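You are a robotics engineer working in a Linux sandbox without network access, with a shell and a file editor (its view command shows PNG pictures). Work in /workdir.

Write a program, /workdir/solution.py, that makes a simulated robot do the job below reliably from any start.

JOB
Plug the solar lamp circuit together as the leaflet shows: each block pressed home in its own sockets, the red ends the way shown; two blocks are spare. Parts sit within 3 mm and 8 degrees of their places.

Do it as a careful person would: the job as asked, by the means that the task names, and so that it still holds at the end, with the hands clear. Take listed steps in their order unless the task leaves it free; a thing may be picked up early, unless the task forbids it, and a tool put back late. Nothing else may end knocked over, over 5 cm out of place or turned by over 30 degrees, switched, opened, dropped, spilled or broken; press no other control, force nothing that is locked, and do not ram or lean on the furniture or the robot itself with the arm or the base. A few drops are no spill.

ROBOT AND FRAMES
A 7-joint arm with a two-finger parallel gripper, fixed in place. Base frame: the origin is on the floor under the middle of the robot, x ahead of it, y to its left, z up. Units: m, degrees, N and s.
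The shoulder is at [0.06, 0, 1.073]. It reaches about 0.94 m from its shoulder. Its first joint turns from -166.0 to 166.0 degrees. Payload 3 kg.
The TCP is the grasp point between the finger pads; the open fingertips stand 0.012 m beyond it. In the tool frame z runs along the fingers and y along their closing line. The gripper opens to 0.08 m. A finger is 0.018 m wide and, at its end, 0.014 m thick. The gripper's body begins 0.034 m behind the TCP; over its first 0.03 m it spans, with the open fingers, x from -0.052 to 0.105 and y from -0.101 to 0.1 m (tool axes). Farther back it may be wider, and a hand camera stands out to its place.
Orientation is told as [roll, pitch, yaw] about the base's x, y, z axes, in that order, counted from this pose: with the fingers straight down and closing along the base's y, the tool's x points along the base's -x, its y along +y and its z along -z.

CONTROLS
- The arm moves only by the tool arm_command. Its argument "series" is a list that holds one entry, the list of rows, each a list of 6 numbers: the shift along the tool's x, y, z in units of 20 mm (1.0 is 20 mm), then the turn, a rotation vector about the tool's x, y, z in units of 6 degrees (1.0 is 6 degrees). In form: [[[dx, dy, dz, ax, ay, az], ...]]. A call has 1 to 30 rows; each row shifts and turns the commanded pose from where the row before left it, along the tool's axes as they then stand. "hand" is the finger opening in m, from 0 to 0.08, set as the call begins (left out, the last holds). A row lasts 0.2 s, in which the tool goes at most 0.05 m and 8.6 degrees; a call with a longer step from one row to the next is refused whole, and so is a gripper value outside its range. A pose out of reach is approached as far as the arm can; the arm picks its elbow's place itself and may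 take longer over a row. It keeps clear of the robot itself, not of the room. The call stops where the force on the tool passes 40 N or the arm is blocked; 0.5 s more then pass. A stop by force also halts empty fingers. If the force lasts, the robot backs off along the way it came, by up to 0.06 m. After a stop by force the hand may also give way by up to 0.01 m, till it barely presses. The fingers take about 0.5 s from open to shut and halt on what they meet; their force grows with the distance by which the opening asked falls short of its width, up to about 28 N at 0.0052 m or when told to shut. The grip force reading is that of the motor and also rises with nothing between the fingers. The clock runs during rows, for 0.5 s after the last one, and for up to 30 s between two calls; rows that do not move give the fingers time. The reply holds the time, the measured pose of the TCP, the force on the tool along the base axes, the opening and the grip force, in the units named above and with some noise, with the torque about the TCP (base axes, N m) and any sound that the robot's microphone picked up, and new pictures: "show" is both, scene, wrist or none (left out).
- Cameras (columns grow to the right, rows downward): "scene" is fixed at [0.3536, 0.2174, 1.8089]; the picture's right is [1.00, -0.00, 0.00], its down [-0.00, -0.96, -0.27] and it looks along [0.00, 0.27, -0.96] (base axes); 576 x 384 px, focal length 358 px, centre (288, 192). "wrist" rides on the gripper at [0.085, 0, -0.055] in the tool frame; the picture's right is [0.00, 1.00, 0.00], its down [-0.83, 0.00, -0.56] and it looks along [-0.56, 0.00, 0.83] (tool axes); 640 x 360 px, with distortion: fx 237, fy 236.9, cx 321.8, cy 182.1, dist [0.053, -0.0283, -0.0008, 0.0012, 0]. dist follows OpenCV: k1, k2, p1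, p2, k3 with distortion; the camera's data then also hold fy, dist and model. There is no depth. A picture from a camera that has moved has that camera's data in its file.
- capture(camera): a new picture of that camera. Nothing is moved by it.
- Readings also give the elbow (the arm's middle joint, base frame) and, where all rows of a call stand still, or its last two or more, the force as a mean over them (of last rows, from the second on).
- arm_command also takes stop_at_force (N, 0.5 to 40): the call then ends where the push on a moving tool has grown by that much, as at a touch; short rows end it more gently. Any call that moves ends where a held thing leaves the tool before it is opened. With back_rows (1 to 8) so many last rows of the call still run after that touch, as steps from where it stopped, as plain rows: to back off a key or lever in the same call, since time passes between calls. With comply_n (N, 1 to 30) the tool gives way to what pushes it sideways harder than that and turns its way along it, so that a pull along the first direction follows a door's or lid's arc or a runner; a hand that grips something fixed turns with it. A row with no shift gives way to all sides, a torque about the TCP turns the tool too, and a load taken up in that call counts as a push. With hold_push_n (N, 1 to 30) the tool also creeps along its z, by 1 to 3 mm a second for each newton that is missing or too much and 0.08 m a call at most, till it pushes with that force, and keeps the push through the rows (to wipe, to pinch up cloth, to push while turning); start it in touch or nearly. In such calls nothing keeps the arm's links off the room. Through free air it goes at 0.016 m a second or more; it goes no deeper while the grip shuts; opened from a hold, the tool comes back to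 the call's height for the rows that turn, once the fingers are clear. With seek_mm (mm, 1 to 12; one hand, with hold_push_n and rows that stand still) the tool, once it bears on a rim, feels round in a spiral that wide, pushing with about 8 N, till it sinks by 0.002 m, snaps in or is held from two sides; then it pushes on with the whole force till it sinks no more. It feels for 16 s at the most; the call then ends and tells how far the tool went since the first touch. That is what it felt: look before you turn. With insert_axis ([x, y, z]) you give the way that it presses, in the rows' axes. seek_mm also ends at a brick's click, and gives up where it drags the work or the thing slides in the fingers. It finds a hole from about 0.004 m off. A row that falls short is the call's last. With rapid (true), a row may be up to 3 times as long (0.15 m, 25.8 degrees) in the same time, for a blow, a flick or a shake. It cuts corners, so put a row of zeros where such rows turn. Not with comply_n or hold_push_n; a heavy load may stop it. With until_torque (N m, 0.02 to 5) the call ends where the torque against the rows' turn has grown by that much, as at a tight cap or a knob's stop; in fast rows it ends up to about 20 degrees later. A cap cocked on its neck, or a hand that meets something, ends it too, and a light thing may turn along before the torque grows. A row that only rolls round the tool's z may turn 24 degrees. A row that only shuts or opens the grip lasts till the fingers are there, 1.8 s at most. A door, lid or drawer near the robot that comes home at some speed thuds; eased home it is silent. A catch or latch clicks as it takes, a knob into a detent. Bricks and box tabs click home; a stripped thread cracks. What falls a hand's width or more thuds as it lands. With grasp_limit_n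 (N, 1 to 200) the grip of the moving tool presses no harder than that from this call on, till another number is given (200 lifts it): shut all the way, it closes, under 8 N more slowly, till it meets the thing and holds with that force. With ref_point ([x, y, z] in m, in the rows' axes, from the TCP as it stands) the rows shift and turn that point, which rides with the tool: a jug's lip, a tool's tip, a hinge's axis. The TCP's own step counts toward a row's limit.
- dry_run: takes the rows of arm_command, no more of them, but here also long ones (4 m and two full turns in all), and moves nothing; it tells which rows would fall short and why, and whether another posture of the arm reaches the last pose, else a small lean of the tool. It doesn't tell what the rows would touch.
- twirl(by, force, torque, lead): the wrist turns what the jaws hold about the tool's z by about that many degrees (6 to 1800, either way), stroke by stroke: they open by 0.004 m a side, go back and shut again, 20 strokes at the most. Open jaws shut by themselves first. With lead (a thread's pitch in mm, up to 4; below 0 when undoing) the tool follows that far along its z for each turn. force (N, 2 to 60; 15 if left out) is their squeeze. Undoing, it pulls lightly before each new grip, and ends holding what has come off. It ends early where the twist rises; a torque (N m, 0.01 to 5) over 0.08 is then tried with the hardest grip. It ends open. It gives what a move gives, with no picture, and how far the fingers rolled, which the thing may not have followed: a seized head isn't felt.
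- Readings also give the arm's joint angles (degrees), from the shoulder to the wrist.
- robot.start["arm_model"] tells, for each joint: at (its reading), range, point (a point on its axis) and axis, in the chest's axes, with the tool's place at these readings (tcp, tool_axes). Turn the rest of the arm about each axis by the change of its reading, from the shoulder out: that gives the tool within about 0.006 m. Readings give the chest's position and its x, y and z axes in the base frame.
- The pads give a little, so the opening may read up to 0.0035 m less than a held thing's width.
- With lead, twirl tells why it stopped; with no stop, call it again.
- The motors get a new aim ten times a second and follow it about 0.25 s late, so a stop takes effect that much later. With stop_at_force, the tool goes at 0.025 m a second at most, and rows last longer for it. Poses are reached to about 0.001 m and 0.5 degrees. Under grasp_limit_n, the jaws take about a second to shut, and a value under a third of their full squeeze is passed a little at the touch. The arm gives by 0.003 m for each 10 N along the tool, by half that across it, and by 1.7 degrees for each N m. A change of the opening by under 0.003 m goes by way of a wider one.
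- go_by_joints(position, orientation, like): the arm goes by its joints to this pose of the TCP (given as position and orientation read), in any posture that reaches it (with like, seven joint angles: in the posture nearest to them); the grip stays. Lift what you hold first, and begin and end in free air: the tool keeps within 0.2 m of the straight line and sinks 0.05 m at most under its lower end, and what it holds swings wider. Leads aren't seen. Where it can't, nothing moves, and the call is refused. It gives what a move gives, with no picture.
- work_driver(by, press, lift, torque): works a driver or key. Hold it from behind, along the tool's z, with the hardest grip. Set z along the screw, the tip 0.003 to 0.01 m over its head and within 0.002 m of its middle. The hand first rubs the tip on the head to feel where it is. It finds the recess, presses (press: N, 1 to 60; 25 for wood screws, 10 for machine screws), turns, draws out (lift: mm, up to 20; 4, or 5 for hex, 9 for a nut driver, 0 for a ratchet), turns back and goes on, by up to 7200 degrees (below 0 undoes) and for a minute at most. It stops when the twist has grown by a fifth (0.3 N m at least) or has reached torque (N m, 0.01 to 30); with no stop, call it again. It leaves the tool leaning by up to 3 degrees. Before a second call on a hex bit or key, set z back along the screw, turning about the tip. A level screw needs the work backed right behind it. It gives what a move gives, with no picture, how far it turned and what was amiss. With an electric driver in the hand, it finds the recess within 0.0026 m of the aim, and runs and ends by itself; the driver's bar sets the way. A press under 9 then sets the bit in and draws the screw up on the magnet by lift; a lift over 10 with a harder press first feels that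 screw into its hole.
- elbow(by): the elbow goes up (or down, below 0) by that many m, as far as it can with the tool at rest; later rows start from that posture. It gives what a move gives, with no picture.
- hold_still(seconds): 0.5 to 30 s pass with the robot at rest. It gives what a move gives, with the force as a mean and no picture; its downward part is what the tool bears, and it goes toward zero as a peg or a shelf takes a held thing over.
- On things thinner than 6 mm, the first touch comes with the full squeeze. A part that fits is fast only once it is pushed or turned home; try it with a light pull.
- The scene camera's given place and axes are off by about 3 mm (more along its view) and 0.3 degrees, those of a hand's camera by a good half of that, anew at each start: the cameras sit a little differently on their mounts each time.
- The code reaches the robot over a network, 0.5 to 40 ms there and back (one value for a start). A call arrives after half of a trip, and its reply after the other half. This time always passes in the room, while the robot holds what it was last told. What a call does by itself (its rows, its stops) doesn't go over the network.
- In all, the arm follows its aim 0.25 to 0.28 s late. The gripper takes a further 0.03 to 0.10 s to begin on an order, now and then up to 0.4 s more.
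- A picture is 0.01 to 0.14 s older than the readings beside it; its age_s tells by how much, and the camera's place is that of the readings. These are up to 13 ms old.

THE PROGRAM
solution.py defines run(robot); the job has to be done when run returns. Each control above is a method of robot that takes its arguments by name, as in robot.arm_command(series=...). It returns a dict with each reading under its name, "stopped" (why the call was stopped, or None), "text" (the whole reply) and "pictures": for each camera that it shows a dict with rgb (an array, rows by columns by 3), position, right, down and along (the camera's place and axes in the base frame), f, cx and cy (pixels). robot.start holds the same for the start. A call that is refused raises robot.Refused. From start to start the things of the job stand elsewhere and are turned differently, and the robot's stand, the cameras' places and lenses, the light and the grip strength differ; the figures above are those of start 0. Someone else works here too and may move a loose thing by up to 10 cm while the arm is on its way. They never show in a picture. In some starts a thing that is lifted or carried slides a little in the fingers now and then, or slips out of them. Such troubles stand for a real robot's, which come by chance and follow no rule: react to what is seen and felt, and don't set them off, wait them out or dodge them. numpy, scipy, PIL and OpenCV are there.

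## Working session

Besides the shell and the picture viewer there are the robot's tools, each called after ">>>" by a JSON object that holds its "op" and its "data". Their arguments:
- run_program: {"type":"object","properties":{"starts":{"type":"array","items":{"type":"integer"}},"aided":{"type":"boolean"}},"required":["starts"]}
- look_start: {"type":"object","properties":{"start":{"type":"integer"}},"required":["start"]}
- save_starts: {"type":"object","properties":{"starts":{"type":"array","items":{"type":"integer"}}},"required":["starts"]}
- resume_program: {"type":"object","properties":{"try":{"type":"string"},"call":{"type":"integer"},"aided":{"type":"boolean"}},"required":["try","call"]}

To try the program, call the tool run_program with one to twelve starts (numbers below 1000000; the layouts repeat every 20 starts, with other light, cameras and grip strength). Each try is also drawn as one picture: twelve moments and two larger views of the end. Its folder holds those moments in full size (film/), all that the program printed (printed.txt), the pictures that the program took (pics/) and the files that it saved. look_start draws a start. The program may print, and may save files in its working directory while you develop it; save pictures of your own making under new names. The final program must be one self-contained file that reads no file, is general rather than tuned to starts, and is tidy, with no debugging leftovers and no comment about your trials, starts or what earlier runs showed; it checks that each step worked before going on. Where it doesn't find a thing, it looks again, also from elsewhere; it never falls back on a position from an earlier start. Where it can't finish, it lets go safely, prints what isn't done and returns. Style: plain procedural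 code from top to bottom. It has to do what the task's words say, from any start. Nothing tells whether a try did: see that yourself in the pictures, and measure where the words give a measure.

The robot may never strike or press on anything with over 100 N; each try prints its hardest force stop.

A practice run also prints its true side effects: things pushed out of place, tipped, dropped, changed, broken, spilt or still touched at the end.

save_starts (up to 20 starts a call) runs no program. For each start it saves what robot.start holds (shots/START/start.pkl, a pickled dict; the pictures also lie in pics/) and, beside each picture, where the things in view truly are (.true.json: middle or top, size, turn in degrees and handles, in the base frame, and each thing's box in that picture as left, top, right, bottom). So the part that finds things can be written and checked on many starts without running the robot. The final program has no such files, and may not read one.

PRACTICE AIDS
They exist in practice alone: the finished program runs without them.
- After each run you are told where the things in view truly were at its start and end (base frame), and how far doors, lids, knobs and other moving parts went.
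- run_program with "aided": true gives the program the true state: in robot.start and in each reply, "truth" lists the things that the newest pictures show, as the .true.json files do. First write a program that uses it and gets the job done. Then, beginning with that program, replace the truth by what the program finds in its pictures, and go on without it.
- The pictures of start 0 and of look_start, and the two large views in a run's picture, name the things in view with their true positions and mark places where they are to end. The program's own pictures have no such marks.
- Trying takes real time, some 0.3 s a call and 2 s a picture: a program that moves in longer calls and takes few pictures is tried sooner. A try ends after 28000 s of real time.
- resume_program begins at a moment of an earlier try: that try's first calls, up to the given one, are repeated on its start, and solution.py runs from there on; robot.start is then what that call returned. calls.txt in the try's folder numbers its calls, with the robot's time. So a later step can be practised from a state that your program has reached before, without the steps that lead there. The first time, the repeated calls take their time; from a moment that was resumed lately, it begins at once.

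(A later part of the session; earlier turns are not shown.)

```bash
cd /workdir; cat dev/h_job.py
```

```text
# ---------------------------------------------------------------- the job

# The leaflet's steps: the block, and its slot as x and y in mm on the panel and the way that its red end points.
CIRCUIT = [("link", (-60, -60, 0)), ("link", (0, -60, 0)), ("link", (60, -60, 0)),
           ("link", (-90, -30, 90)), ("link", (-30, -30, 90)), ("link", (60, 60, 0)),
           ("diode", (-60, 60, 180)), ("solar", (-90, 30, 90)),
           ("fuse", (0, 60, 0)), ("capacitor", (-30, 30, 90)),
           ("lamp", (90, -30, 90)), ("resistor", (90, 30, 90))]
PIN_LENGTH = 14 * MM
WIDE_OPEN = 0.08
# How often a step is tried, counting the moves that turn a block over.
MOST_ROUNDS = 20


def has_hold():
    """Whether something is still between the fingers."""
    if now.held and now.reply["gripper_width"] < 8 * MM:
        print("The", now.held.kind, "block has slipped out.")
        now.held, now.lost_at = None, tool_pose()[0]
    return now.held is not None


def see_held(view):
    """Measures by its edges how the block sits in the fingers. Tells whether it sits much as was thought.
    The grasp tells more than a single picture does, so it takes a clear gain to believe that the block has slid."""
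    held = now.held
    if not held.sure:
        return False
    views = unblocked([changed(view, free=np.ones_like(view.free), edge=edges(view))], [])
    units = np.array([MM, MM, MM, 0.01, 0.01, 0.01])
    steady, sliding = (0.25, 0.3, 0.25, 0.6, 0.8, 0.6), (2, 0.3, 2, 0.6, 8, 0.6)

    def match(by):
        return edge_match(held.kind, views, join(view.tool, nudged(held.gripped, by * units)))

    def fit(start, spread, give, rounds):
        def rating(by):
            unlikely = (by / give) ** 2
            return match(by) - np.where(np.less(give, 1), unlikely, 20 * np.log1p(unlikely / 20)).sum(1)

        best = start + climb(lambda by: rating(start + by), np.array(spread), rounds)
        return rating(best[None])[0], best

    kept_rating, kept = fit(np.zeros(6), (0.5, 0.3, 0.5, 1, 1.5, 1), steady, 10)
    tries = [fit(np.array([x, 0, z, 0, roll, 0]), (2, 0.3, 2, 0.5, 8, 0.5), sliding, 6)
             for x, z in ((0, 0), (4, 3), (-4, -3), (0, 7), (4, -3), (-4, 3), (0, 13)) for roll in (-20, 0, 20)]
    slid_rating, slid = fit(max(tries, key=lambda found: found[0])[1], (1, 0.3, 1, 1, 4, 1), sliding, 12)
    keep("held", view, held.kind, held.gripped, nudged(held.gripped, kept * units), nudged(held.gripped, slid * units))
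    trace("held", held.kind, round(kept_rating), kept[[0, 2, 4]].round(1), "far", round(slid_rating - kept_rating), slid[[0, 2, 4]].round(1))
    has_slid = slid_rating > kept_rating + 25
    shift, before = slid if has_slid else kept, held.pose
    held.sure = match(shift[None])[0] > 25
    if held.sure:
        held.pose = nudged(held.gripped, shift * units)
        held.gripped = held.pose if has_slid else held.gripped
    return held.sure and np.linalg.norm(held.pose[0] - before[0]) < 3.5 * MM and angle_between(held.pose[1], before[1]) < 7


def pick_up(block, grasp):
    """Takes a block with this grasp; False if the hand can't get there."""
    ready = grasp.tool[0] + grasp.upward * 0.015, grasp.tool[1]
    hover = in_free_air(ready, hand_points(grasp.width, grasp.opening))
    if not travel(hover, then=[grasp.tool], hand=float(grasp.opening), show="wrist"):
        return False
    view = study(look())
    trace("grasp", grasp.exact, np.array(grasp.family), grasp.opening, grasp.held[0] * 1000, grasp.cost)
    fit = refine(block.kind, unblocked([view], others(block)), block.pose, np.array([1, 1, 0, 0, 0, 0.5]), 8)
    keep("hover", view, block.kind, block.pose, fit.pose)
    trace("hover", block.kind, fit.evidence, round(fit.pixels), (fit.pose[0] - block.pose[0]) * 1000)
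    sight = block.pose[0] - eye(view)[0]
    aside = np.linalg.norm(np.cross(sight, fit.pose[0] - block.pose[0])) / np.linalg.norm(sight)
    if fit.gone or fit.pixels > 300 and aside > 3 * MM:
        raise Setback(f"the {block.kind} block isn't where it was")
    approach(grasp.tool, grasp.upward, (0.02, 0.008, 0), 1.2 * MM)
    tool = tool_pose()
    wait(2, hand=0)
    width = now.reply["gripper_width"]
    trace("grip", block.kind, grasp.exact, grasp.family[3], width, grasp.width, now.reply["gripper_force"], (tool[0] - grasp.tool[0]) * 1000)
    if not (-4 * MM < width - grasp.width < 2 * MM if grasp.exact else 0.012 < width < grasp.opening - 3 * MM):
        wait(2, hand=float(grasp.opening))
        raise Setback(f"the fingers didn't shut on the {block.kind} block")
    pose = grasp.held[0] + (grasp.tool[0] - tool[0]) @ tool[1] * [1, 0, 1], grasp.held[1]
    now.held = SimpleNamespace(kind=block.kind, width=max(width, grasp.width * grasp.exact), lay=block.pose[1],
                               sure=grasp.exact, pose=pose, gripped=pose, tries=0)
    now.blocks = others(block)
    rise()
    return True


def push():
    """How hard the bench pushes the hand up."""
    return now.reply.get("mean force", now.reply["contact_force"])[2]


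def let_go(unloaded):
    """Takes the load off the held block, opens the fingers and lifts the hand. Gives the block as it is left."""
    wait(3)
    trace("load", push() - unloaded, now.reply.get("mean force"))
    if push() - unloaded > 3:
        slide(raised(tool_pose(), (push() - unloaded - 1) / 3300))
    block = SimpleNamespace(kind=now.held.kind, pose=join(tool_pose(), now.held.pose), pixels=0)
    opening = min(WIDE_OPEN, now.held.width + RELEASE)
    now.held = None
    now.blocks.append(block)
    wait(2, hand=float(opening))
    return block


def line_up(pose, depth):
    """Brings the held block over the pose that a function gives, in which its pins are so deep in their holes,
    and measures it again there. Gives the tool's pose for that."""
    approach(join(pose(), inverse(now.held.pose)), Z, [depth + 0.011], show="wrist")
    view = look()
    if not has_hold():
        raise Setback("the block was lost")
    follow_panel([view])
    if not see_held(view) and now.held.sure:
        raise Setback(f"the {now.held.kind} block has slid in the fingers")
    tool = join(pose(), inverse(now.held.pose))
    approach(tool, Z, [depth + 0.006, depth + 0.003], 0.9 * MM)
    return tool


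def short_of(tool):
    """How far the hand is above a pose."""
    if not has_hold():
        raise Setback("the block was lost")
    trace("short", now.held.kind, (local((tool[0], join(tool, now.held.pose)[1]), tool_pose()[0]) * 1000).round(1), now.snapped, now.reply["stopped"] and now.reply["stopped"][17:50])
    return tool_pose()[0][2] - tool[0][2]


def downward():
    """Straight down, in the tool's axes."""
    return [float(v) for v in -tool_pose()[1][2]]


def lay_down(pose):
    """Lowers the held block till it touches, and leaves it there."""
    wait(3)
    unloaded, tool = push(), join(pose, inverse(now.held.pose))
    slide(raised(tool, 0.015), 0.01, stop_at_force=3) and slide(raised(tool, -0.012), 1.2 * MM, stop_at_force=3)
    short_of(tool)
    let_go(unloaded)
    rise()


def set_down_here():
    """Lowers the held block where it is till it touches, and leaves it there."""
    wait(3)
    unloaded, lowest = push(), place(tool_pose(), carried())[:, 2].min()
    slide(raised(tool_pose(), now.bench[0][2] + TABLE_Z - 0.005 - lowest), 3 * MM, stop_at_force=3)
    if has_hold():
        let_go(unloaded)
    rise()


def stand_in_rail(pose):
    """Sets the held block's pins into a rail's groove, and leaves it there."""
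    see_held(look())
    wait(3)
    unloaded, depth = push(), PIN_LENGTH - RAIL_GAP
    for width in (3, 4, 5):
        tool = line_up(lambda: pose, depth)
        slide(tool, 1.2 * MM, stop_at_force=4)
        if short_of(tool) > 3 * MM:
            wait(hold_push_n=7, seek_mm=width, insert_axis=downward())
        if short_of(tool) < 3 * MM:
            let_go(unloaded)
            return rise()
        slide(raised(tool, depth + 0.012))
    raise Setback(f"the {now.held.kind} block doesn't go into the rail")


def plug_in(slot, seat):
    """Lines the held block's pins up over a slot and presses it home, till it clicks."""
    kind, on_panel, view = now.held.kind, join(inverse(now.panel), seat), look()
    follow_panel([view])
    if not see_held(view):
        raise Setback(f"the {kind} block has slid in the fingers")
    wait(3)
    unloaded = push()
    for width in (3, 4, 5):
        tool = line_up(lambda: join(now.panel, on_panel), PIN_LENGTH)
        now.snapped = False
        slide(raised(tool, -3.5 * MM), 2 * MM, stop_at_force=8)
        if short_of(tool) > PIN_LENGTH - 4 * MM and not now.snapped:
            wait(hold_push_n=10, seek_mm=width, insert_axis=downward())
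        if not now.snapped and short_of(tool) < PIN_LENGTH - 3 * MM:
            slide(raised(tool, -8 * MM), 2 * MM, stop_at_force=18, comply_n=4)
        if short_of(tool) < 5 * MM and now.snapped:
            break
        slide(raised(tool_pose(), PIN_LENGTH + 0.014 - short_of(tool)), 4 * MM)
    else:
        now.held.sure = False
        raise Setback(f"the {kind} block doesn't go in")
    trace("snapped", keep("snapped", look(), now.held, join(now.panel, on_panel)))
    block = let_go(unloaded)
    block.pose, block.slot = join(now.panel, on_panel), slot
    now.seated.append(block)
    rise()
    wait(2, hand=WIDE_OPEN, show="wrist")
    check_seated([look()], [block])


def not_in_seat(views, blocks):
    """Those of these blocks that the pictures don't show in their seats, or show the wrong way round."""
    follow_panel(views)
    views, wrong = [study(view) for view in views], []
    for block in blocks:
        clear = unblocked(views, others(block))
        trace("seated", block.kind, round(judge(block.kind, clear, block.pose).evidence, 1), round(judge(block.kind, clear, block.pose).pixels), red_end_lead(block.kind, clear, block.pose))
        keep("seated", views, block)
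        if judge(block.kind, clear, block.pose).gone or red_end_lead(block.kind, clear, block.pose) < -0.7:
            wrong.append(block)
    return wrong


def check_seated(views, blocks):
    """Counts those blocks as loose again that don't sit right, both in these pictures and at a closer look."""
    for block in not_in_seat(views, blocks):
        if not_in_seat(close_views(block.pose[0], 3), [block]):
            print("The", block.kind, "block doesn't sit right.")
            now.seated = [other for other in now.seated if other is not block]
            del block.slot


def deliver(slot):
    """Brings the held block into a slot if it can go straight in, or else puts it down better than it lay.
    If that keeps failing, it is set down just as it was picked up, to be taken anew."""
    see_held(look())
    held, heights = now.held, height_map()
    held.tries += 1
    grasp = SimpleNamespace(tool=tool_pose(), held=held.pose, width=held.width, cost=0, family=None, exact=held.sure)
    ways = [] if held.tries > 3 else list(itertools.islice(ways_on(held.kind, slot, held.lay, [grasp], heights, slack=1), 12))
    promising = (way for way in ways if leads_on(held.kind, slot, way[1], heights))
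    as_it_lay = onto_bench(held.kind, held.lay[None], [grasp], heights, slack=1.5)
    put = {"slot": lambda seat: plug_in(slot, seat), "rail": stand_in_rail, "level": lay_down}
    for _, pose, spot in itertools.chain(promising, ways, as_it_lay):
        tool = join(pose, inverse(held.pose))
        trace("deliver", held.kind, spot == "slot", local(now.bench, pose[0]), pose[1][2], np.degrees(np.arccos(min(1, -tool[1][2, 2]))))
        if travel(in_free_air(tool, carried()), then=[tool], show="wrist"):
            return put[spot](pose)
    if held.tries < 3:
        raise Setback(f"there is no place for the {held.kind} block")
    set_down_here()


def take_first(block, slot, tight=False):
    """Picks a block up with the best grasp that the hand gets to; False if there is none."""
    tried = set()
    for grasp, _, _ in plans_for(block, slot, tight):
        if grasp.family not in tried:
            tried.add(grasp.family)
            if pick_up(block, grasp):
                return True
            if len(tried) > 12:
                break
    return False


def drag_out(block):
    """Slides a block out of a corner, in short strokes with the fingertips on its top; False if there is no way to."""
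    for tool, shift in drags_of(block):
        if travel(in_free_air(tool, hand_points(0, 0)), then=[tool, (tool[0] + shift, tool[1])], hand=0, show="wrist"):
            break
    else:
        return False
    trace("drag", block.kind, shift * 1000, np.degrees(np.arccos(min(1, -tool[1][2, 2]))))
    approach(tool, Z, (0.015, 0.005), 1.2 * MM)
    wait(5, hold_push_n=5, insert_axis=downward())
    strokes = round(np.linalg.norm(shift) / (3 * MM))
    for _ in range(strokes):
        slide((tool_pose()[0] + shift / strokes, tool[1]), 1.6 * MM, hold_push_n=5, insert_axis=downward())
        if now.reply["stopped"] or np.linalg.norm(now.reply["contact_force"]) > 14 or tool_pose()[0][2] < tool[0][2] - 4 * MM:
            break
    trace("dragged", (tool_pose()[0] - tool[0]) * 1000, np.array(now.reply["contact_force"]), now.reply["stopped"])
    rise()
    before, block.pose = block.pose[0], shifted(block, shift / 2).pose
    if np.linalg.norm(inspect(block.kind, block.pose[0]).pose[0] - before) < 8 * MM:
        raise Setback(f"the {block.kind} block didn't slide")
    return True


def clear_round(block, slot):
    """Picks up a neighbour that keeps the hand from a block; False if that wouldn't help."""
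    neighbours = [other for other in others(block, *now.seated) if "spare" not in other.kind]
    neighbours.sort(key=lambda other: np.linalg.norm(other.pose[0] - block.pose[0]))
    return any(any(plans_for(block, slot, without=[other])) and take_first(inspect(other.kind, other.pose[0]), None)
               for other in neighbours[:3] if np.linalg.norm(other.pose[0] - block.pose[0]) < 0.1)


def fetch(kind, slot):
    """Picks up a block of this kind or, first, makes room for that."""
    if now.lost_at is not None:
        spot, now.lost_at = now.lost_at * [1, 1, 0] + Z * floor_under(now.lost_at), None
        scan(close_views(spot, 3), spot, (0.2, 0.2))
    if not loose(kind) or len(missing_kinds()) > len(now.unfound):
        survey()
        now.unfound = missing_kinds()
    if not loose(kind):
        raise Setback(f"no {kind} block is to be seen")
    in_the_way = [block for block in others(*now.seated) if np.linalg.norm(block.pose[0] - seats(kind, slot)[0][0]) < 0.045]
    block = min(in_the_way or loose(kind), key=lambda block: 0.3 * (block.pose[1][2, 2] < 0.9) + now.random.uniform(0, 0.1 * now.setbacks)
                + abs(np.linalg.norm((block.pose[0] - now.shoulder)[:2]) - 0.5))
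    block, slot = inspect(block.kind, block.pose[0]), slot if block.kind == kind else None
    means = [lambda: take_first(block, slot), lambda: clear_round(block, slot),
             lambda: drag_out(block), lambda: take_first(block, slot, tight=True)]
    if not any(attempt() for attempt in np.roll(means, -(now.setbacks // 3))):
        raise Setback(f"the hand can't get at the {block.kind} block")


def steps_left():
    return [(kind, slot) for kind, slot in CIRCUIT if all(block.slot != slot for block in now.seated)]


def work_on(kind, slot):
    """Moves one block: into the slot, or on its way there."""
    if not has_hold():
        fetch(kind, slot)
    if has_hold():
        deliver(slot if now.held.kind == kind else None)


def assemble():
    """Works through the leaflet's steps and checks them all, with a new look after each setback."""
    rounds = Counter()
    while max(rounds.values(), default=0) < MOST_ROUNDS:
        step = next(iter(steps_left()), None)
        rounds[step] += 1
        try:
            if now.panel_lost:
                follow_panel(close_views(now.panel[0], 3))
            if step:
                work_on(*step)
            else:
                check_seated(close_views(now.panel[0], 3) + overview(), now.seated)
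                if not steps_left():
                    return
            now.setbacks = 0
        except Setback as setback:
            print("Setback:", setback)
            trace("SETBACK", setback)
            now.setbacks += 1
            has_hold()
            back_off()


def back_off():
    """Lifts the hand into free air, whatever has happened."""
    for _ in range(3):
        if slide(in_free_air(tool_pose(), carried()), 0.02):
            return


def finish():
    """Puts down what is still held and takes the hand away from the work."""
    for put_down in (lambda: deliver(None), set_down_here):
        try:
            if has_hold():
                put_down()
        except Setback as setback:
            print("Setback:", setback)
        back_off()
    way = tool_pose()[0][2] < now.panel[0][2] + 0.12 and route(at_home(tool_pose()))
    if way:
        send(way, hand=WIDE_OPEN)


def run(robot):
    vars(now).clear()
    vars(now).update(robot=robot, reply=robot.start, mount=np.zeros(6), correction=(np.zeros(3), np.eye(3)),
                     random=np.random.default_rng(0), blocks=[], seated=[],
                     held=None, lost_at=None, unfound=[], snapped=False, panel_lost=False, surveys=0, setbacks=0,
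                     shoulder=np.array(robot.start["chest position"]) + robot.start["arm_model"]["point"][0])
    try:
        get_bearings()
    except Setback as setback:
        print("Nothing is plugged in:", setback)
        return
    assemble()
    finish()
    for kind, slot in steps_left():
        print(f"Not done: the {kind} block at {slot[:2]} mm on the panel.")
    if not steps_left():
        print("All twelve blocks are plugged in.")
```

```bash
cd /workdir; cat dev/f_look.py
```

```text
# ---------------------------------------------------------------- looking round

NUMBER_OF = {kind: 6 if kind == "link" else 1 for kind in KINDS}
TWINS = {"lamp": "spare lamp", "spare lamp": "lamp"}


def aimed(target, distance, yaw, dip):
    """The tool pose from which the camera looks at a point, down by an angle and back toward the hand."""
    rot = turn(Z, yaw) @ turn(Y, dip - CAMERA_DIP) @ FINGERS_DOWN
    return target - rot @ (CAMERA_ALONG * distance + CAMERA_AT), rot


def view_from(poses):
    """A picture from the first of these poses that the hand can get to, as a list of one or none."""
    heights = height_map()
    for pose in poses:
        pose = in_free_air(pose, carried())
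        if ease(heights, one(pose))[0] > 5 and is_clear(heights, one(pose), carried())[0] and travel(pose, show="wrist"):
            return [look()]
    return []


def find_panel():
    """Looks down from high up, first toward the wood that the fixed camera shows, till the panel is in view."""
    scene = make_view(now.robot.start, "scene")
    ray = find_wood(scene)
    first = 30 if ray is None else heading(scene.given[0] + ray * (now.shoulder[2] - 0.29 - scene.given[0][2]) / ray[2] - now.shoulder)
    slide((np.array([*tool_pose()[0][:2], now.shoulder[2] + 0.03]), tool_pose()[1]))
    for swing, radius in ((0, 0.45), (0, 0.55), (25, 0.5), (-25, 0.5), (-55, 0.5), (55, 0.5)):
        facing = turn(Z, first + swing)
        slide((now.shoulder + facing @ [radius, 0, 0], facing @ turn(Y, 10) @ FINGERS_DOWN), show="wrist")
        view = look()
        panel = match_panel(view, now.shoulder + facing @ [0.58, 0, -0.29])
        panel = panel and fit_panel([view], panel, 6 * MM, with_mount=True)
        now.mount = np.zeros(6)
        if panel:
            now.panel = now.bench = panel
            return view
    raise Setback("the panel isn't to be seen")


def survey_views(shift=0.0):
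    """Pictures of the whole bench, in two rows."""
    yaw, views = heading(now.bench[1][:, 1]), []
    for u, v in ((-0.33, -0.11), (-0.12, -0.11), (0.12, -0.11), (0.33, -0.11), (0.33, 0.12), (0.12, 0.12), (-0.12, 0.12), (-0.33, 0.12)):
        target = place(now.bench, [u + shift, v - abs(shift) / 2, TABLE_Z])
        views += view_from([aimed(target, distance, yaw + spin, dip) for spin in (shift * 500, 0, 40, -40)
                            for dip, distance in ((75, 0.27), (65, 0.28), (56, 0.29), (48, 0.3), (40, 0.33))])
    return views


def overview():
    """A picture of the whole panel from well above it, as a list of one or none."""
    yaw = heading(now.panel[1][:, 1])
    return view_from([aimed(now.panel[0] - turn(Z, yaw + spin) @ X * 0.02, 0.25, yaw + spin, dip)
                      for dip in (80, 70, 60) for spin in (0, 20, -20, 180, 60, -60)])


def get_bearings():
    """Finds the panel, the camera's error, the board, the leaflet and the blocks."""
    views = [find_panel()]
    now.leaflet, now.leaflet_doubt = join(now.bench, (np.array([0, 0.14, TABLE_Z]), np.eye(3))), 0.15
    yaw = heading(now.panel[1][:, 1])
    for distance, spin, dip in ((0.2, 0, 75), (0.17, -60, 56), (0.17, 0, 56), (0.17, 75, 56), (0.18, 140, 56)):
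        views += view_from([aimed(now.panel[0], distance, yaw + spin, dip + lean) for lean in (0, -12, 12)])
    for within in (7 * MM, 3 * MM):
        now.panel = now.bench = fit_panel(views, now.panel, within, with_mount=True) or now.panel
    wide = survey_views()
    for within in (4 * MM, 2 * MM):
        panel = fit_panel(views + wide, now.panel, within, with_mount=True)
        now.panel = panel or now.panel
    if panel is None:
        raise Setback("the pictures of the panel don't agree")
    now.white = find_white(views + wide)
    now.bench, mark = fit_board(wide)
    trace("board", local(now.panel, now.bench[0]), mark)
    locate_leaflet(wide + views[:1])
    keep("survey", wide + views)
    scan(wide + views, now.bench[0], (0.56, 0.3))


def locate_leaflet(views):
    pose, mark = fit_leaflet(views, join(now.bench, (np.array([0, 0.2, TABLE_Z]), np.eye(3))))
    trace("leaflet", local(now.bench, pose[0]), mark)
    if mark > 0.6:
        now.leaflet, now.leaflet_doubt = pose, 0


def settled(block, views):
    """The block with its pins and its red end the right way, laid flat on what is under it if the pictures allow that."""
    rolled = refine(block.kind, views, (block.pose[0], block.pose[1] @ turn(X, 180)), 1, 10)
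    if rolled.evidence > block.evidence + 0.5 and rolled.merit > block.merit - 0.3 * block.pixels:
        trace("rolled", block.kind, block.evidence, rolled.evidence)
        block = rolled
    if red_end_lead(block.kind, views, block.pose) < -0.3:
        block = refine(block.kind, views, flipped(block.pose))
    rot = block.pose[1]
    up = np.argmax(np.abs(rot[2]))
    level = Rotation.align_vectors([Z], [rot[:, up] * np.sign(rot[2, up])])[0].as_matrix() @ rot
    pose = resting(block.kind, block.pose[0], level)
    if tilt_from_rest(rot) > 12 or abs(pose[0][2] - block.pose[0][2]) > 3 * MM:
        return block
    flat = refine(block.kind, views, pose, np.array([1, 1, 0, 0, 0, 1]), 9)
    return flat if flat.merit > block.merit - 0.3 * block.pixels else block


def others(*blocks):
    return [block for block in now.blocks if not any(block is left_out for left_out in blocks)]


def missing_kinds():
    return [kind for kind, number in NUMBER_OF.items() for _ in range(number - sum(block.kind == kind for block in now.blocks))]


def discover(views, middle, half, hints):
    """The missing blocks that show in a part of the bench. Where kinds look alike, the best match of them all decides."""
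    missing, spots = missing_kinds(), []
    for strength, kind, point in sightings(views, middle, half, sorted(set(missing))):
        spot = next((spot for spot in spots if np.linalg.norm(spot.point - point) < 0.022), None)
        if spot is None and len(spots) < len(missing) + 5:
            spot = SimpleNamespace(point=point, strength=strength, fits={})
            spots.append(spot)
        if spot and kind not in spot.fits and strength > 0.75 * spot.strength and len(spot.fits) < 3:
            fit = spot.fits[kind] = search(kind, views, point, hints)
            trace("sighted", kind, strength, local(now.bench, point), fit and (round(fit.evidence, 2), round(fit.merit)))
            if fit and fit.shown and len(spot.fits) == 1:
                spot.point = fit.pose[0]
            if fit and kind in TWINS:
                spot.fits[TWINS[kind]] = refine(TWINS[kind], views_on(views, point), fit.pose)
    merits = np.zeros((len(spots), len(missing)))
    for row, spot in enumerate(spots):
        good = {kind: fit.merit for kind, fit in spot.fits.items() if fit and fit.shown}
        merits[row] = [good[kind] if kind in good and good[kind] > 0.7 * max(good.values()) else 0 for kind in missing]
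    found = []
    for row, col in sorted(zip(*linear_sum_assignment(-merits)), key=lambda pair: -merits[pair]):
        fit = spots[row].fits.get(missing[col])
        if merits[row, col] > 0 and all(np.linalg.norm(other.pose[0] - fit.pose[0]) > 0.03 for other in found):
            found.append(settled(fit, views_on(views, fit.pose[0])))
    return found


def scan(views, middle, half, anew=()):
    """Renews what is known of the loose blocks in a part of the bench: drops those that are gone, adds those missing.
    Some blocks may be searched for anew, in case they lie otherwise than was thought."""
    if not views:
        return
    now.blocks = others(*anew)
    views = [study(view) for view in views]
    for block in others(*now.seated):
        if (np.abs(local((middle, now.bench[1]), block.pose[0])[:2]) < half).all():
            clear = unblocked(views_on(views, block.pose[0]), others(block))
            fit = refine(block.kind, clear, block.pose, 1, 10)
            if fit.gone:
                trace("gone", block.kind, local(now.bench, block.pose[0]), fit.evidence, fit.pixels)
                now.blocks = others(block)
            elif fit.pixels > block.pixels:
                vars(block).update(vars(settled(fit, clear)))
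    for _ in range(3):
        found = missing_kinds() and discover(unblocked(views, now.blocks), middle, half, anew)
        if not found:
            return
        now.blocks += found


def survey():
    """Looks over the whole bench anew, each time from other places."""
    now.surveys += 1
    views = survey_views(0.05 * (-1) ** now.surveys * (1 + now.surveys % 3) / 2)
    follow_panel(views)
    locate_leaflet(views)
    scan(views, now.bench[0], (0.56, 0.3), others(*now.seated))


def close_views(target, count):
    """Pictures of a spot from nearby, from sides as unlike as the arm can get."""
    heights, number = height_map(leaflet_margin=0.02), 700
    draw = now.random.uniform
    leans = turn(Z, draw(0, 360, number)) @ X * draw(0, 45, (number, 1))
    rot = Rotation.from_rotvec(leans, degrees=True).as_matrix() @ turn(Z, draw(0, 360, number)) @ FINGERS_DOWN
    rays = turn(Y, draw(-4, 20, number)) @ CAMERA_ALONG + Y * draw(-0.3, 0.3, (number, 1))
    rays = rays / np.linalg.norm(rays, axis=1, keepdims=True) * draw(0.15, 0.25, (number, 1))
    poses = in_free_air((target - (rot @ (rays + CAMERA_AT)[..., None])[..., 0], rot), carried())
    poses = take(poses, is_clear(heights, poses, carried()))
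    poses = take(poses, ease(heights, poses) > 8)
    sight = poses[0] + poses[1] @ CAMERA_AT - target
    distance = np.linalg.norm(sight, axis=1)
    sight /= distance[:, None]
    hidden = (above(heights, target + sight[:, None] * np.arange(0.028, 0.12, 0.005)[:, None]) < 6 * MM).any(1)
    worth = -5 * distance - hidden - 2 * np.abs(sight[:, 2] - 0.75)
    views, seen = [], []
    for _ in range(count + 4):
        if len(views) == count or not len(worth):
            break
        unlike = np.min([np.linalg.norm(sight - old, axis=1) for old in seen], 0) if seen else 0
        spin = np.abs(lean_and_spin(poses)[1] - lean_and_spin(tool_pose())[1])
        best = np.argmax(worth + np.minimum(unlike, 1) - spin / 600)
        worth[best] -= 9
        if travel(take(poses, best), hand=0 if now.held else WIDE_OPEN, show="wrist"):
            views.append(study(look()))
            seen.append(sight[best])
    return views


def inspect(kind, point):
    """Looks closely round a point and gives the loose block of this kind that lies there."""
    views = close_views(point, 3)
    if not views:
        raise Setback(f"the camera can't get near the {kind} block")
    keep("inspect", views, kind, point)
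    scan(views, point, (0.13, 0.13), [block for block in loose(kind) if np.linalg.norm(block.pose[0] - point) < 0.012])
    block = min(loose(kind), key=lambda block: np.linalg.norm(block.pose[0] - point), default=None)
    if block is None or np.linalg.norm(block.pose[0] - point) > 0.04:
        raise Setback(f"the {kind} block isn't where it was")
    trace("inspected", kind, block.evidence, local(now.bench, block.pose[0]), block.pose[1][2], heading(block.pose[1][:, 0]))
    return block


def loose(kind):
    return [block for block in others(*now.seated) if block.kind == kind]


def follow_panel(views):
    """Measures the panel again, as it is not fixed, and moves the blocks in it along."""
    panel = fit_panel(views, now.panel, 4 * MM)
    for view in views_on(views, now.panel[0], 3):
        guess = None if panel else match_panel(view, now.panel[0])
        if guess and abs(guess[0][2] - now.panel[0][2]) < 0.02:
            panel = fit_panel(views, (np.array([*guess[0][:2], now.panel[0][2]]), guess[1]), 7 * MM)
    now.panel_lost = panel is None
    if now.panel_lost:
        raise Setback("the panel isn't where it was")
    for block in now.seated:
        block.pose = join(panel, join(inverse(now.panel), block.pose))
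    now.panel = panel
```

```bash
cd /workdir; cat dev/lg.sh; ls runs/030_start47; wc -l runs/030_start47/log.txt; grep -n -E "SETBACK|sighted|gone|inspected|deliver" runs/030_start47/log.txt | cut -c1-200 | tail -70
```

```text
#!/bin/bash
# usage: lg.sh run [from] [to]
grep -v "sighted\|\] panel\|stopped stopped in row .*changed by\|left over\|\] load" /workdir/runs/$1/log.txt | awk -F'[][ ]' -v a=${2:-0} -v b=${3:-99999} '$2>=a && $2<=b' | sed 's/np.int64//; s/  */ /g' | cut -c1-150
calls.txt
film
film.png
kept.pkl
log.txt
pics
printed.txt
solution.py
143 runs/030_start47/log.txt
8:[31 49s] sighted fuse 2.7 [ 0.196 -0.004  0.004] (np.float64(6.4), 21196)
9:[31 49s] sighted solar 2.7 [-0.072  0.12   0.004] (np.float64(5.98), 20166)
10:[31 49s] sighted resistor 2.5 [-0.164 -0.012  0.004] (np.float64(6.62), 19985)
11:[31 49s] sighted solar 2.4 [ 0.196 -0.004 -0.005] (np.float64(5.21), 11269)
12:[31 49s] sighted link 2.3 [-0.248  0.088  0.004] (np.float64(8.33), 8696)
13:[31 49s] sighted lamp 2.3 [ 0.268 -0.168  0.004] (np.float64(6.56), 11037)
14:[31 49s] sighted link 2.3 [ 0.016 -0.128  0.004] (np.float64(9.16), 18169)
15:[31 49s] sighted link 2.3 [ 0.2   -0.144  0.004] (np.float64(7.92), 7985)
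16:[31 49s] sighted spare lamp 2.3 [-0.096 -0.14  -0.005] None
17:[31 49s] sighted capacitor 2.3 [-0.096 -0.144 -0.005] (np.float64(6.66), 13692)
18:[31 49s] sighted link 2.3 [ 0.364 -0.108 -0.014] (np.float64(7.52), 5098)
19:[31 49s] sighted link 2.2 [-0.028 -0.164 -0.005] (np.float64(7.99), 16541)
20:[31 49s] sighted link 2.1 [-0.212 -0.148  0.004] (np.float64(8.3), 5495)
21:[31 49s] sighted link 2.1 [ 0.272 -0.168 -0.014] (np.float64(0.8), 1409)
22:[31 49s] sighted spare resistor 2.0 [ 0.336 -0.08   0.004] (np.float64(4.76), 4813)
23:[31 49s] sighted spare lamp 1.9 [ 0.36  -0.112  0.004] None
24:[31 49s] sighted diode 1.9 [-0.248  0.088  0.004] None
25:[31 49s] sighted diode 1.8 [ 0.368 -0.108 -0.014] None
26:[31 49s] sighted diode 1.8 [ 0.08  -0.172  0.004] (np.float64(7.57), 16303)
27:[31 49s] sighted diode 1.7 [-0.028 -0.168 -0.005] None
28:[31 49s] sighted spare lamp 1.7 [-0.296  0.04   0.004] (np.float64(5.96), 9839)
29:[31 49s] sighted spare lamp 1.6 [-0.212 -0.148  0.004] None
30:[31 49s] sighted link 1.5 [-0.296  0.036  0.004] None
31:[31 49s] sighted lamp 0.755 [-0.108  0.156 -0.005] None
32:[31 49s] sighted spare resistor 0.745 [-0.04  -0.176 -0.014] None
33:[31 49s] sighted lamp 0.653 [ 0.184  0.22  -0.023] None
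34:[31 49s] sighted lamp 0.606 [ 0.192  0.248 -0.023] None
35:[31 49s] sighted lamp 0.558 [ 0.184  0.192 -0.005] None
36:[38 89s] sighted link 2.6 [-0.027 -0.163  0.004] (np.float64(9.2), 16790)
37:[38 89s] sighted link 0.635 [ 0.101 -0.215 -0.005] None
38:[38 89s] inspected link 9.0 [-0.027 -0.164  0.003] [0. 0. 1.] 89.8
45:[47 110s] deliver link True [-0.06  -0.06   0.011] [0. 0. 1.] 0.325
46:[49 113s] SETBACK test
48:[51 115s] deliver link True [-0.06  -0.06   0.011] [0. 0. 1.] 0.434
49:[53 117s] SETBACK test
51:[55 120s] deliver link True [-0.06  -0.06   0.011] [0. 0. 1.] 0.365
52:[57 121s] SETBACK test
54:[59 124s] deliver link False [ 0.09  -0.03   0.025] [0. 0. 1.] 0.382
58:[74 148s] sighted link 2.5 [ 0.2   -0.145  0.004] (np.float64(9.43), 13817)
59:[74 148s] sighted link 0.632 [ 0.196 -0.177 -0.023] None
60:[74 148s] sighted link 0.548 [ 0.264 -0.173 -0.014] None
61:[74 148s] inspected link 9.5 [ 0.201 -0.145  0.003] [-0. -0.  1.] -168.9
68:[82 166s] deliver link True [-0.06  -0.06   0.011] [0. 0. 1.] 0.695
82:[102 199s] sighted link 2.6 [ 0.019 -0.126  0.004] (np.float64(9.24), 15107)
83:[102 199s] inspected link 9.6 [ 0.019 -0.126  0.003] [ 0. -0.  1.] -145.4
90:[110 215s] SETBACK there is no place for the link block
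92:[112 217s] SETBACK there is no place for the link block
96:[125 240s] sighted link 2.7 [ 0.057 -0.074  0.008] (np.float64(6.93), 14146)
97:[125 240s] sighted link 0.633 [ 0.045 -0.198 -0.005] (np.float64(-0.67), 52)
98:[125 240s] sighted link 0.585 [ 0.085 -0.17  -0.014] (np.float64(1.3), 116)
99:[125 240s] SETBACK the link block isn't where it was
100:[133 255s] sighted link 2.3 [ 0.352 -0.119  0.004] (np.float64(8.76), 14409)
101:[133 255s] sighted link 0.784 [ 0.388 -0.215 -0.005] (np.float64(0.35), 8)
102:[133 255s] sighted link 0.73 [ 0.368 -0.087 -0.014] None
103:[133 255s] inspected link 8.2 [ 0.357 -0.115  0.003] [0. 0. 1.] 144.5
110:[142 271s] deliver link True [-0.    -0.061  0.011] [0. 0. 1.] 0.381
124:[162 307s] sighted link 1.9 [ 0.097 -0.031  0.026] (np.float64(8.44), 7527)
125:[162 307s] inspected link 8.1 [ 0.089 -0.031  0.025] [-0.  0.  1.] 128.2
131:[172 326s] deliver link True [ 0.06  -0.061  0.011] [0. 0. 1.] 25.5
132:[175 334s] SETBACK test end
134:[177 337s] deliver link False [ 0.159 -0.08   0.009] [0. 0. 1.] 24.5
```

```bash
cd /workdir; cat dev/d_blocks.py; cat dev/t_ins.py; cat dev/kept.py
```

```text
# ---------------------------------------------------------------- the blocks

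# In mm: half the width, the colour, whether the +x end is red, and the colour and box of what sits on top.
KINDS = {
    "link": (7, "black", False, "stripe", (-11, -1.5, 11), (11, 1.5, 11.3)),
    "solar": (9, "blue", True, "navy", (-14, -8, 11), (10, 8, 12)),
    "diode": (9, "orange", True, "black", (-5.5, -2.2, 11), (3.5, 2.2, 15.7)),
    "fuse": (9, "purple", False, "stripe", (-10, -2.2, 11), (10, 2.2, 15.7)),
    "capacitor": (9, "green", True, "navy", (-7.3, -5.3, 11), (3.3, 5.3, 22)),
    "lamp": (9, "white", True, "amber", (-7, -4, 11), (1, 4, 21.5)),
    "resistor": (9, "yellow", False, "beige", (-7, -2.2, 11), (7, 2.2, 15.7)),
    "spare lamp": (9, "slate", True, "green", (-7, -4, 11), (1, 4, 21.5)),
    "spare resistor": (9, "brown", False, "beige", (-7, -2.2, 11), (7, 2.2, 15.7))}
HALF_LENGTH, HALF_HEIGHT, PIN_END = 15 * MM, 11 * MM, 25 * MM
# The radius of a block's edges, and the rim of a black block that looks light.
ROUNDING, DARK_RIM = 1.1 * MM, 0.3 * MM
EDGE_WEIGHT, CHANCE_EDGE = 6, 0.35

# The ways in which a block can rest: on its pins, on its top, on either side, on either end.
RESTS = np.array([np.eye(3), turn(X, 180), turn(X, 90), turn(X, -90), turn(Y, 90), turn(Y, -90)])


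def face_points(low, high):
    """Rows of a point, the normal and the area, all over a box's faces."""
    counts = np.ceil((high - low) / (3 * MM) - 0.01).astype(int)
    steps = (high - low) / counts
    cells = [a + step * (np.arange(count) + 0.5) for a, step, count in zip(low, steps, counts)]
    return [(*point, *np.eye(3)[k] * side, steps.prod() / steps[k]) for k in range(3) for side, level in ((-1, low[k]), (1, high[k]))
            for point in itertools.product(*cells[:k], [level], *cells[k + 1:])]


def edge_points(low, high, radius, creases):
    """Rows for the pieces of a rounded box's edges: the middle of the rounding, the piece itself,
    the sum of the normals of the two faces that meet there, the radius, and whether it shows against the box itself."""
    rows = []
    for k in range(3):
        count = int(np.ceil((high[k] - low[k]) / (3 * MM) - 0.2))
        piece = np.eye(3)[k] * (high[k] - low[k] - radius) / max(count, 1)
        for number, sides in itertools.product(range(count), itertools.product((-1, 1), repeat=2)):
            sides = np.insert(sides, k, 0)
            middle = (low + high) / 2 + sides * ((high - low) / 2 - radius) + piece * (number - (count - 1) / 2)
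            rows.append((*middle, *piece, *sides, radius, creases))
    return np.array(rows)


def make_shape(kind):
    """A block as boxes, with points on their faces and edges. Its frame lies in the middle of its body."""
    half, colour, red_end, top_colour, top_low, top_high = KINDS[kind]
    parts = [(colour, (-15, -half, -11), (10 if red_end else 15, half, 11)), (top_colour, top_low, top_high)]
    parts += [("red", (10, -half, -11), (15, half, 11))] * red_end
    parts += [("metal", (x - 1.7, -1.7, -25), (x + 1.7, 1.7, -11)) for x in (-9.5, 9.5)]
    boxes = np.array([(low, high) for _, low, high in parts]) * MM
    faces = []
    for (name, _, _), box in zip(parts, boxes):
        for row in face_points(*box):
            look = "stripe" if (kind, name, row[5]) == ("capacitor", "navy", 1) else name
            faces.append((*row, *COLOURS[look], *COLOURS.get("lit " + look, COLOURS[look])))
    faces = np.random.default_rng(0).permutation(np.array(faces, np.float32))
    outside = faces[:, None, :3] + faces[:, None, 3:6] * 0.1 * MM
    faces = faces[~((outside > boxes[:, 0]) & (outside < boxes[:, 1])).all(2).any(1)]
    body = np.array([15, half, 11]) * MM - DARK_RIM * (kind == "link")
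    pins = np.vstack([edge_points(*box, 1.7 * MM, False) for box in boxes[-2:]])
    edges = [edge_points(-body, body, ROUNDING, True), pins[pins[:, 8] <= 0]]
    if kind == "link":
        stripe = edge_points(*boxes[1], 0, True)
        edges.append(stripe[stripe[:, 8] > 0] * (1, 1, 1, 1, 1, 1, 0, 0, 1, 1, 1))
    if red_end:
        ring = edge_points(-body, boxes[0, 1], 0, True)
        edges.append(ring[ring[:, 6] > 0] * (1, 1, 1, 1, 1, 1, 0, 1, 1, 1, 1))
    return SimpleNamespace(half=half * MM, polar=red_end, boxes=boxes, faces=faces, edges=np.vstack(edges).astype(np.float32),
                           tips=np.vstack([corners(*box) for box in boxes]))


SHAPES = {kind: make_shape(kind) for kind in KINDS}


def in_sight(shape, points, camera, depth=0.1 * MM):
    """Which of a block's points its own boxes don't hide from a camera, given in the block's frame."""
    ray = (camera - points + 1e-9)[:, None]
    inset = np.minimum(depth, (shape.boxes[:, 1] - shape.boxes[:, 0]) / 3)
    near, far = (shape.boxes[:, 0] + inset - points[:, None]) / ray, (shape.boxes[:, 1] - inset - points[:, None]) / ray
    enter, leave = np.minimum(near, far).max(2), np.maximum(near, far).min(2)
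    return ~((leave > enter) & (leave > 0)).any(1)


def unblocked(views, blocks):
    """The views with these blocks left out of account."""
    masked = []
    for view in views:
        free = view.free.copy()
        for block in blocks:
            for box in SHAPES[block.kind].boxes:
                paint(free, view, place(block.pose, corners(*box)), 0)
        masked.append(changed(view, free=free, rims=np.dstack([view.edge, free])))
    return masked


def camera_seen_from(poses, view):
    """For each pose: where the camera is in its frame, and the matrix that takes a ray from there into the picture."""
    camera = eye(view)
    source = ((camera[0] - poses[0])[:, None] @ poses[1]).astype(np.float32)
    return source, (view.lens @ camera[1].T @ poses[1]).transpose(0, 2, 1).astype(np.float32)


def colour_match(kind, views, poses, every=1, most=3):
    """For each of some similar poses: how much better a block there explains the pixels than the scenery does,
    and how many pixels tell."""
    faces = SHAPES[kind].faces[::every]
    match, pixel_count = np.zeros((2, len(poses[0])))
    for view in views:
        source, to_picture = camera_seen_from(poses, view)
        seen = faces[in_sight(SHAPES[kind], faces[:, :3], source[0, 0])]
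        q = (seen[:, :3] - source) @ to_picture
        pixels = q[..., :2] / q[..., 2:]
        facing = np.maximum(source[:, 0] @ seen[:, 3:6].T - (seen[:, :3] * seen[:, 3:6]).sum(1), 0)
        area = facing * seen[:, 6] * view.lens[0, 0] ** 2 / q[..., 2] ** 3 * sample(view.free, pixels)
        tone = sample(view.tone, pixels)
        looks = np.where(seen[:, 3:6] @ poses[1][0, 2:].T > 0.7, seen[:, 13:], seen[:, 7:13])
        match += (area * np.clip(likeness(tone, looks) - tone[..., 3], -5, most)).sum(1)
        pixel_count += area.sum(1)
    return match, pixel_count


def edges_seen(shape, camera):
    """The pieces of a block's edges that show to a camera, given in its frame, and the points at which they show."""
    middle, sides = shape.edges[:, :3], shape.edges[:, 6:9]
    facing = (camera - middle) * sides
    at_rim = (facing < 0).any(1) & (facing > 0).any(1)
    outward = sides * np.where(at_rim[:, None], np.abs(facing).sum(1, keepdims=True) - np.abs(facing), 1)
    points = middle + outward / np.linalg.norm(outward, axis=1, keepdims=True) * shape.edges[:, 9:10]
    shown = (at_rim | (shape.edges[:, 10] > 0)) & in_sight(shape, points, camera, MM)
    return shape.edges[shown], points[shown]


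def edge_match(kind, views, poses):
    """For each of some similar poses: for how many pixels the block's edges run along edges of the pictures,
    beyond what chance gives. The far edge of a face that is seen edge-on doesn't count."""
    match = np.zeros(len(poses[0]))
    for view in views:
        source, to_picture = camera_seen_from(poses, view)
        seen, points = edges_seen(SHAPES[kind], source[0, 0])
        rays, distance = points - source, np.linalg.norm(source, axis=-1)
        weight = np.clip((-rays * seen[:, 6:9]).max(-1) / distance / 0.2, 0, 1) * distance / distance[0]
        q, piece = rays @ to_picture, seen[:, 3:6] @ to_picture
        pixels = q[..., :2] / q[..., 2:]
        right, down = np.moveaxis((piece[..., :2] - pixels * piece[..., 2:]) / q[..., 2:], -1, 0)
        slope = np.moveaxis(sample(view.rims, pixels), -1, 0)
        across = np.sqrt(np.maximum(slope[0] * down ** 2 - slope[1] * right * down + slope[2] * right ** 2, 0))
        match += (weight * slope[3] * (across - CHANCE_EDGE * np.hypot(right, down))).sum(1)
    return match


def merit(kind, views, poses):
    return colour_match(kind, views, poses)[0] + EDGE_WEIGHT * edge_match(kind, views, poses)


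def one(pose):
    return pose[0][None], pose[1][None]


def covered(pose, box, points):
    """Which points lie over or under a box."""
    q = local(pose, points)[..., :2]
    return ((q > box[0][:2]) & (q < box[1][:2])).all(-1)


def floor_under(points):
    """The height of the table, the board or the panel under each point."""
    height = np.full(np.shape(points)[:-1], now.bench[0][2] + TABLE_Z)
    for pose, box in ((now.bench, BOARD), (now.panel, PANEL)):
        height[covered(pose, box, points)] = pose[0][2] + box[1][2]
    return height


def resting(kind, spot, rot):
    """The pose of a block, turned so, that rests on what is under a spot."""
    depth = -(SHAPES[kind].tips @ np.swapaxes(rot, -1, -2))[..., 2].min(-1)
    return spot * [1, 1, 0] + Z * (floor_under(spot) + depth)[..., None], rot


def tilt_from_rest(rot):
    return np.degrees(np.arccos(min(1, np.abs(rot[2]).max())))


def refine(kind, views, pose, spread=1.0, rounds=14):
    """The block at the pose nearby that fits best."""
    spread = spread * np.array([1.5 * MM] * 3 + [0.08] * 3)
    pose = nudged(pose, climb(lambda by: merit(kind, views, nudged(pose, by)), spread, rounds))
    return judge(kind, views, pose)


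def judge(kind, views, pose):
    """A block at a pose, with its merit, its number of pixels, and whether the pictures show it or show that it is gone.
    Glare or the panel's print can spoil what the colours tell, so the edges count for that too."""
    colour, pixel_count = (float(value[0]) for value in colour_match(kind, views, one(pose)))
    outline = edge_match(kind, views, one(pose))[0]
    by_edges = 3 * outline / np.sqrt((pixel_count + 50) * max(1, len(views)))
    evidence = colour / (pixel_count + 50) + by_edges
    tips = place(pose, SHAPES[kind].tips)
    afloat = np.clip(abs((tips[:, 2] - floor_under(tips)).min()) / (5 * MM) - 0.6, 0, 2)
    odd = 0.2 * (np.clip(tilt_from_rest(pose[1]) / 8 - 0.5, 0, 1) + afloat)
    return SimpleNamespace(kind=kind, pose=pose, merit=colour + EDGE_WEIGHT * outline - odd * pixel_count,
                           pixels=pixel_count, evidence=evidence, shown=evidence > 1.5 and colour > -0.5 * pixel_count,
                           gone=pixel_count > 300 and max(evidence, by_edges) < 0.5)


def flipped(pose):
    return pose[0], pose[1] @ turn(Z, 180)


def red_end_lead(kind, views, pose):
    """By how much each pixel's colour speaks for the red end being where the pose has it, and not at the other end."""
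    (right, pixel_count), (wrong, _) = (colour_match(kind, views, one(way), most=12) for way in (pose, flipped(pose)))
    return (right - wrong)[0] / (pixel_count[0] + 300) if SHAPES[kind].polar else 0


def views_on(views, point, most=4):
    """The views that show most of what is at a point."""
    ball = point + corners([-0.012] * 3, [0.012] * 3, 0.012)
    sizes = np.array([sample(view.free, project(view, ball)).mean() / np.sum((eye(view)[0] - point) ** 2) for view in views])
    return [views[k] for k in np.argsort(-sizes)[:most] if sizes[k] > 0.1 * sizes.max()]


def search(kind, views, point, hints=()):
    """Tries every way in which a block of this kind may rest near a point, and those of some blocks seen there before."""
    views = views_on(views, point)
    if not views:
        return None
    lifts = (0, 7, 14) if floor_under(point) < now.panel[0][2] - 0.01 else (-14, -7, 0, 7)
    shifts = np.array(list(itertools.product((-6, -2, 2, 6), (-6, -2, 2, 6), lifts))) * MM
    tries = []
    for rest in RESTS if SHAPES[kind].polar else RESTS[[0, 1, 2, 4]]:
        found = []
        for rot in turn(Z, np.arange(0, 360, 20)) @ rest:
            spots = resting(kind, point + shifts, rot)[0] + shifts * Z
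            colour = colour_match(kind, views, (spots, np.tile(rot, (len(spots), 1, 1))), 4)[0]
            found.append((colour.max(), spots[colour.argmax()], rot))
        found.sort(key=lambda entry: -entry[0])
        tries += found[:1] + [entry for entry in found if angle_between(entry[2], found[0][2]) > 50][:1]
    tries.sort(key=lambda entry: -entry[0])
    poses = [(spot, rot) for colour, spot, rot in tries[:6] if colour > max(0, 0.5 * tries[0][0])]
    poses += [hint.pose for hint in hints if hint.kind == kind and np.linalg.norm(hint.pose[0] - point) < 0.03]
    fits = sorted((refine(kind, views, pose, 1.3, 6) for pose in poses), key=lambda fit: -fit.merit)
    return max((refine(kind, views, fit.pose) for fit in fits[:2]), key=lambda fit: fit.merit, default=None)


def sightings(views, middle, half, kinds):
    """Places in a part of the bench where the pictures show a kind's colour, the clearest first: (strength, kind, point)."""
    grid = plane_grid(half, 4 * MM) @ now.bench[1].T + middle
    on_table = covered(now.bench, TABLE, grid) & ~covered(now.leaflet, LEAFLET_FOOT, grid)
    votes = {kind: [] for kind in kinds}
    layers = [grid * [1, 1, 0] + Z * (floor_under(grid) + height)[..., None] for height in (0.008, 0.017, 0.026)]
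    for layer in layers:
        totals, weight = {kind: 0 for kind in kinds}, 2
        for view in views:
            pixels = project(view, layer)
            share = sample(view.free, pixels) / np.sum((layer - eye(view)[0]) ** 2, -1)
            tone, weight = sample(view.tone, pixels), weight + share
            for kind in kinds:
                body, top = KINDS[kind][1], KINDS[kind][3]
                own = np.maximum(likeness(tone, COLOURS[top]) - 1.5, likeness(tone, COLOURS[body]))
                own = np.maximum(own, likeness(tone, COLOURS.get("lit " + body, COLOURS[body])))
                totals[kind] = totals[kind] + share * np.clip(own - tone[..., 3], -1, 3)
        for kind in kinds:
            votes[kind].append(cv2.GaussianBlur(totals[kind] / weight, (0, 0), 1.5))
    found = []
    for kind in kinds:
        best = np.max(votes[kind], 0) * on_table
        for row, col in np.argwhere((best == cv2.dilate(best, np.ones((7, 7), np.uint8))) & (best > 0.5)):
            found.append((best[row, col], kind, layers[np.argmax(votes[kind], 0)[row, col]][row, col]))
    return sorted(found, key=lambda entry: -entry[0])
exec(open('/workdir/dev/kept.py').read())
run=sys.argv[1]; K=kept(run); ims=[]
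for e in K:
    if e[0]=='inspect' and str(e[1]) in sys.argv[2:]:
        V,a=restore(e); kind,point=a; S=[study(v) for v in V]
        b=min(now.blocks,key=lambda b:np.linalg.norm(b.pose[0]-point))
        u=unblocked(S,others(b))
        f=refine(kind,u,b.pose); print('prior',f.evidence,f.merit,f.pixels,local(now.bench,f.pose[0]),f.pose[1][2])
        print([(round(s,2),k,local(now.bench,p).round(3)) for s,k,p in sightings(u,point,(.13,.13),[kind])[:6]])
        g=search(kind,u,point); print('search',g and (g.evidence,g.merit,g.pixels,local(now.bench,g.pose[0]),g.pose[1][2]))
        ims+=[draw(v,f,50,2) for v in V]+[draw(v,g or f,50,2) for v in V]
        for v in S: c=project(v,f.pose[0]); print(np.round(v.tone[int(c[1]),int(c[0])],2))
sheet(ims,6)
exec(open('/workdir/dev/t_blk.py').read())
def kept(run):
    K=pickle.load(open(f'/workdir/runs/{run}/kept.pkl','rb')); s=int(run.split('start')[1].split('_')[0])%20
    now.robot=SimpleNamespace(start=pickle.load(open(f'/workdir/shots/{s}/start.pkl','rb')))
    return K
def restore(e):
    tag,n,raws,state,a=e; vars(now).update(pickle.loads(state)); V=[]
    for r in raws:
        r={**r,'pictures':{k:{**p,'rgb':cv2.imdecode(p['rgb'],1)} for k,p in r['pictures'].items()}}; now.reply=r; V.append(make_view(r))
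    return V,pickle.loads(a)
def label(im,t):
    im=np.ascontiguousarray(im); cv2.putText(im,str(t),(3,12),0,.42,(255,255,0),1,cv2.LINE_AA); return im
def fitted(kind,pose): return SimpleNamespace(kind=kind,pose=pose)
```

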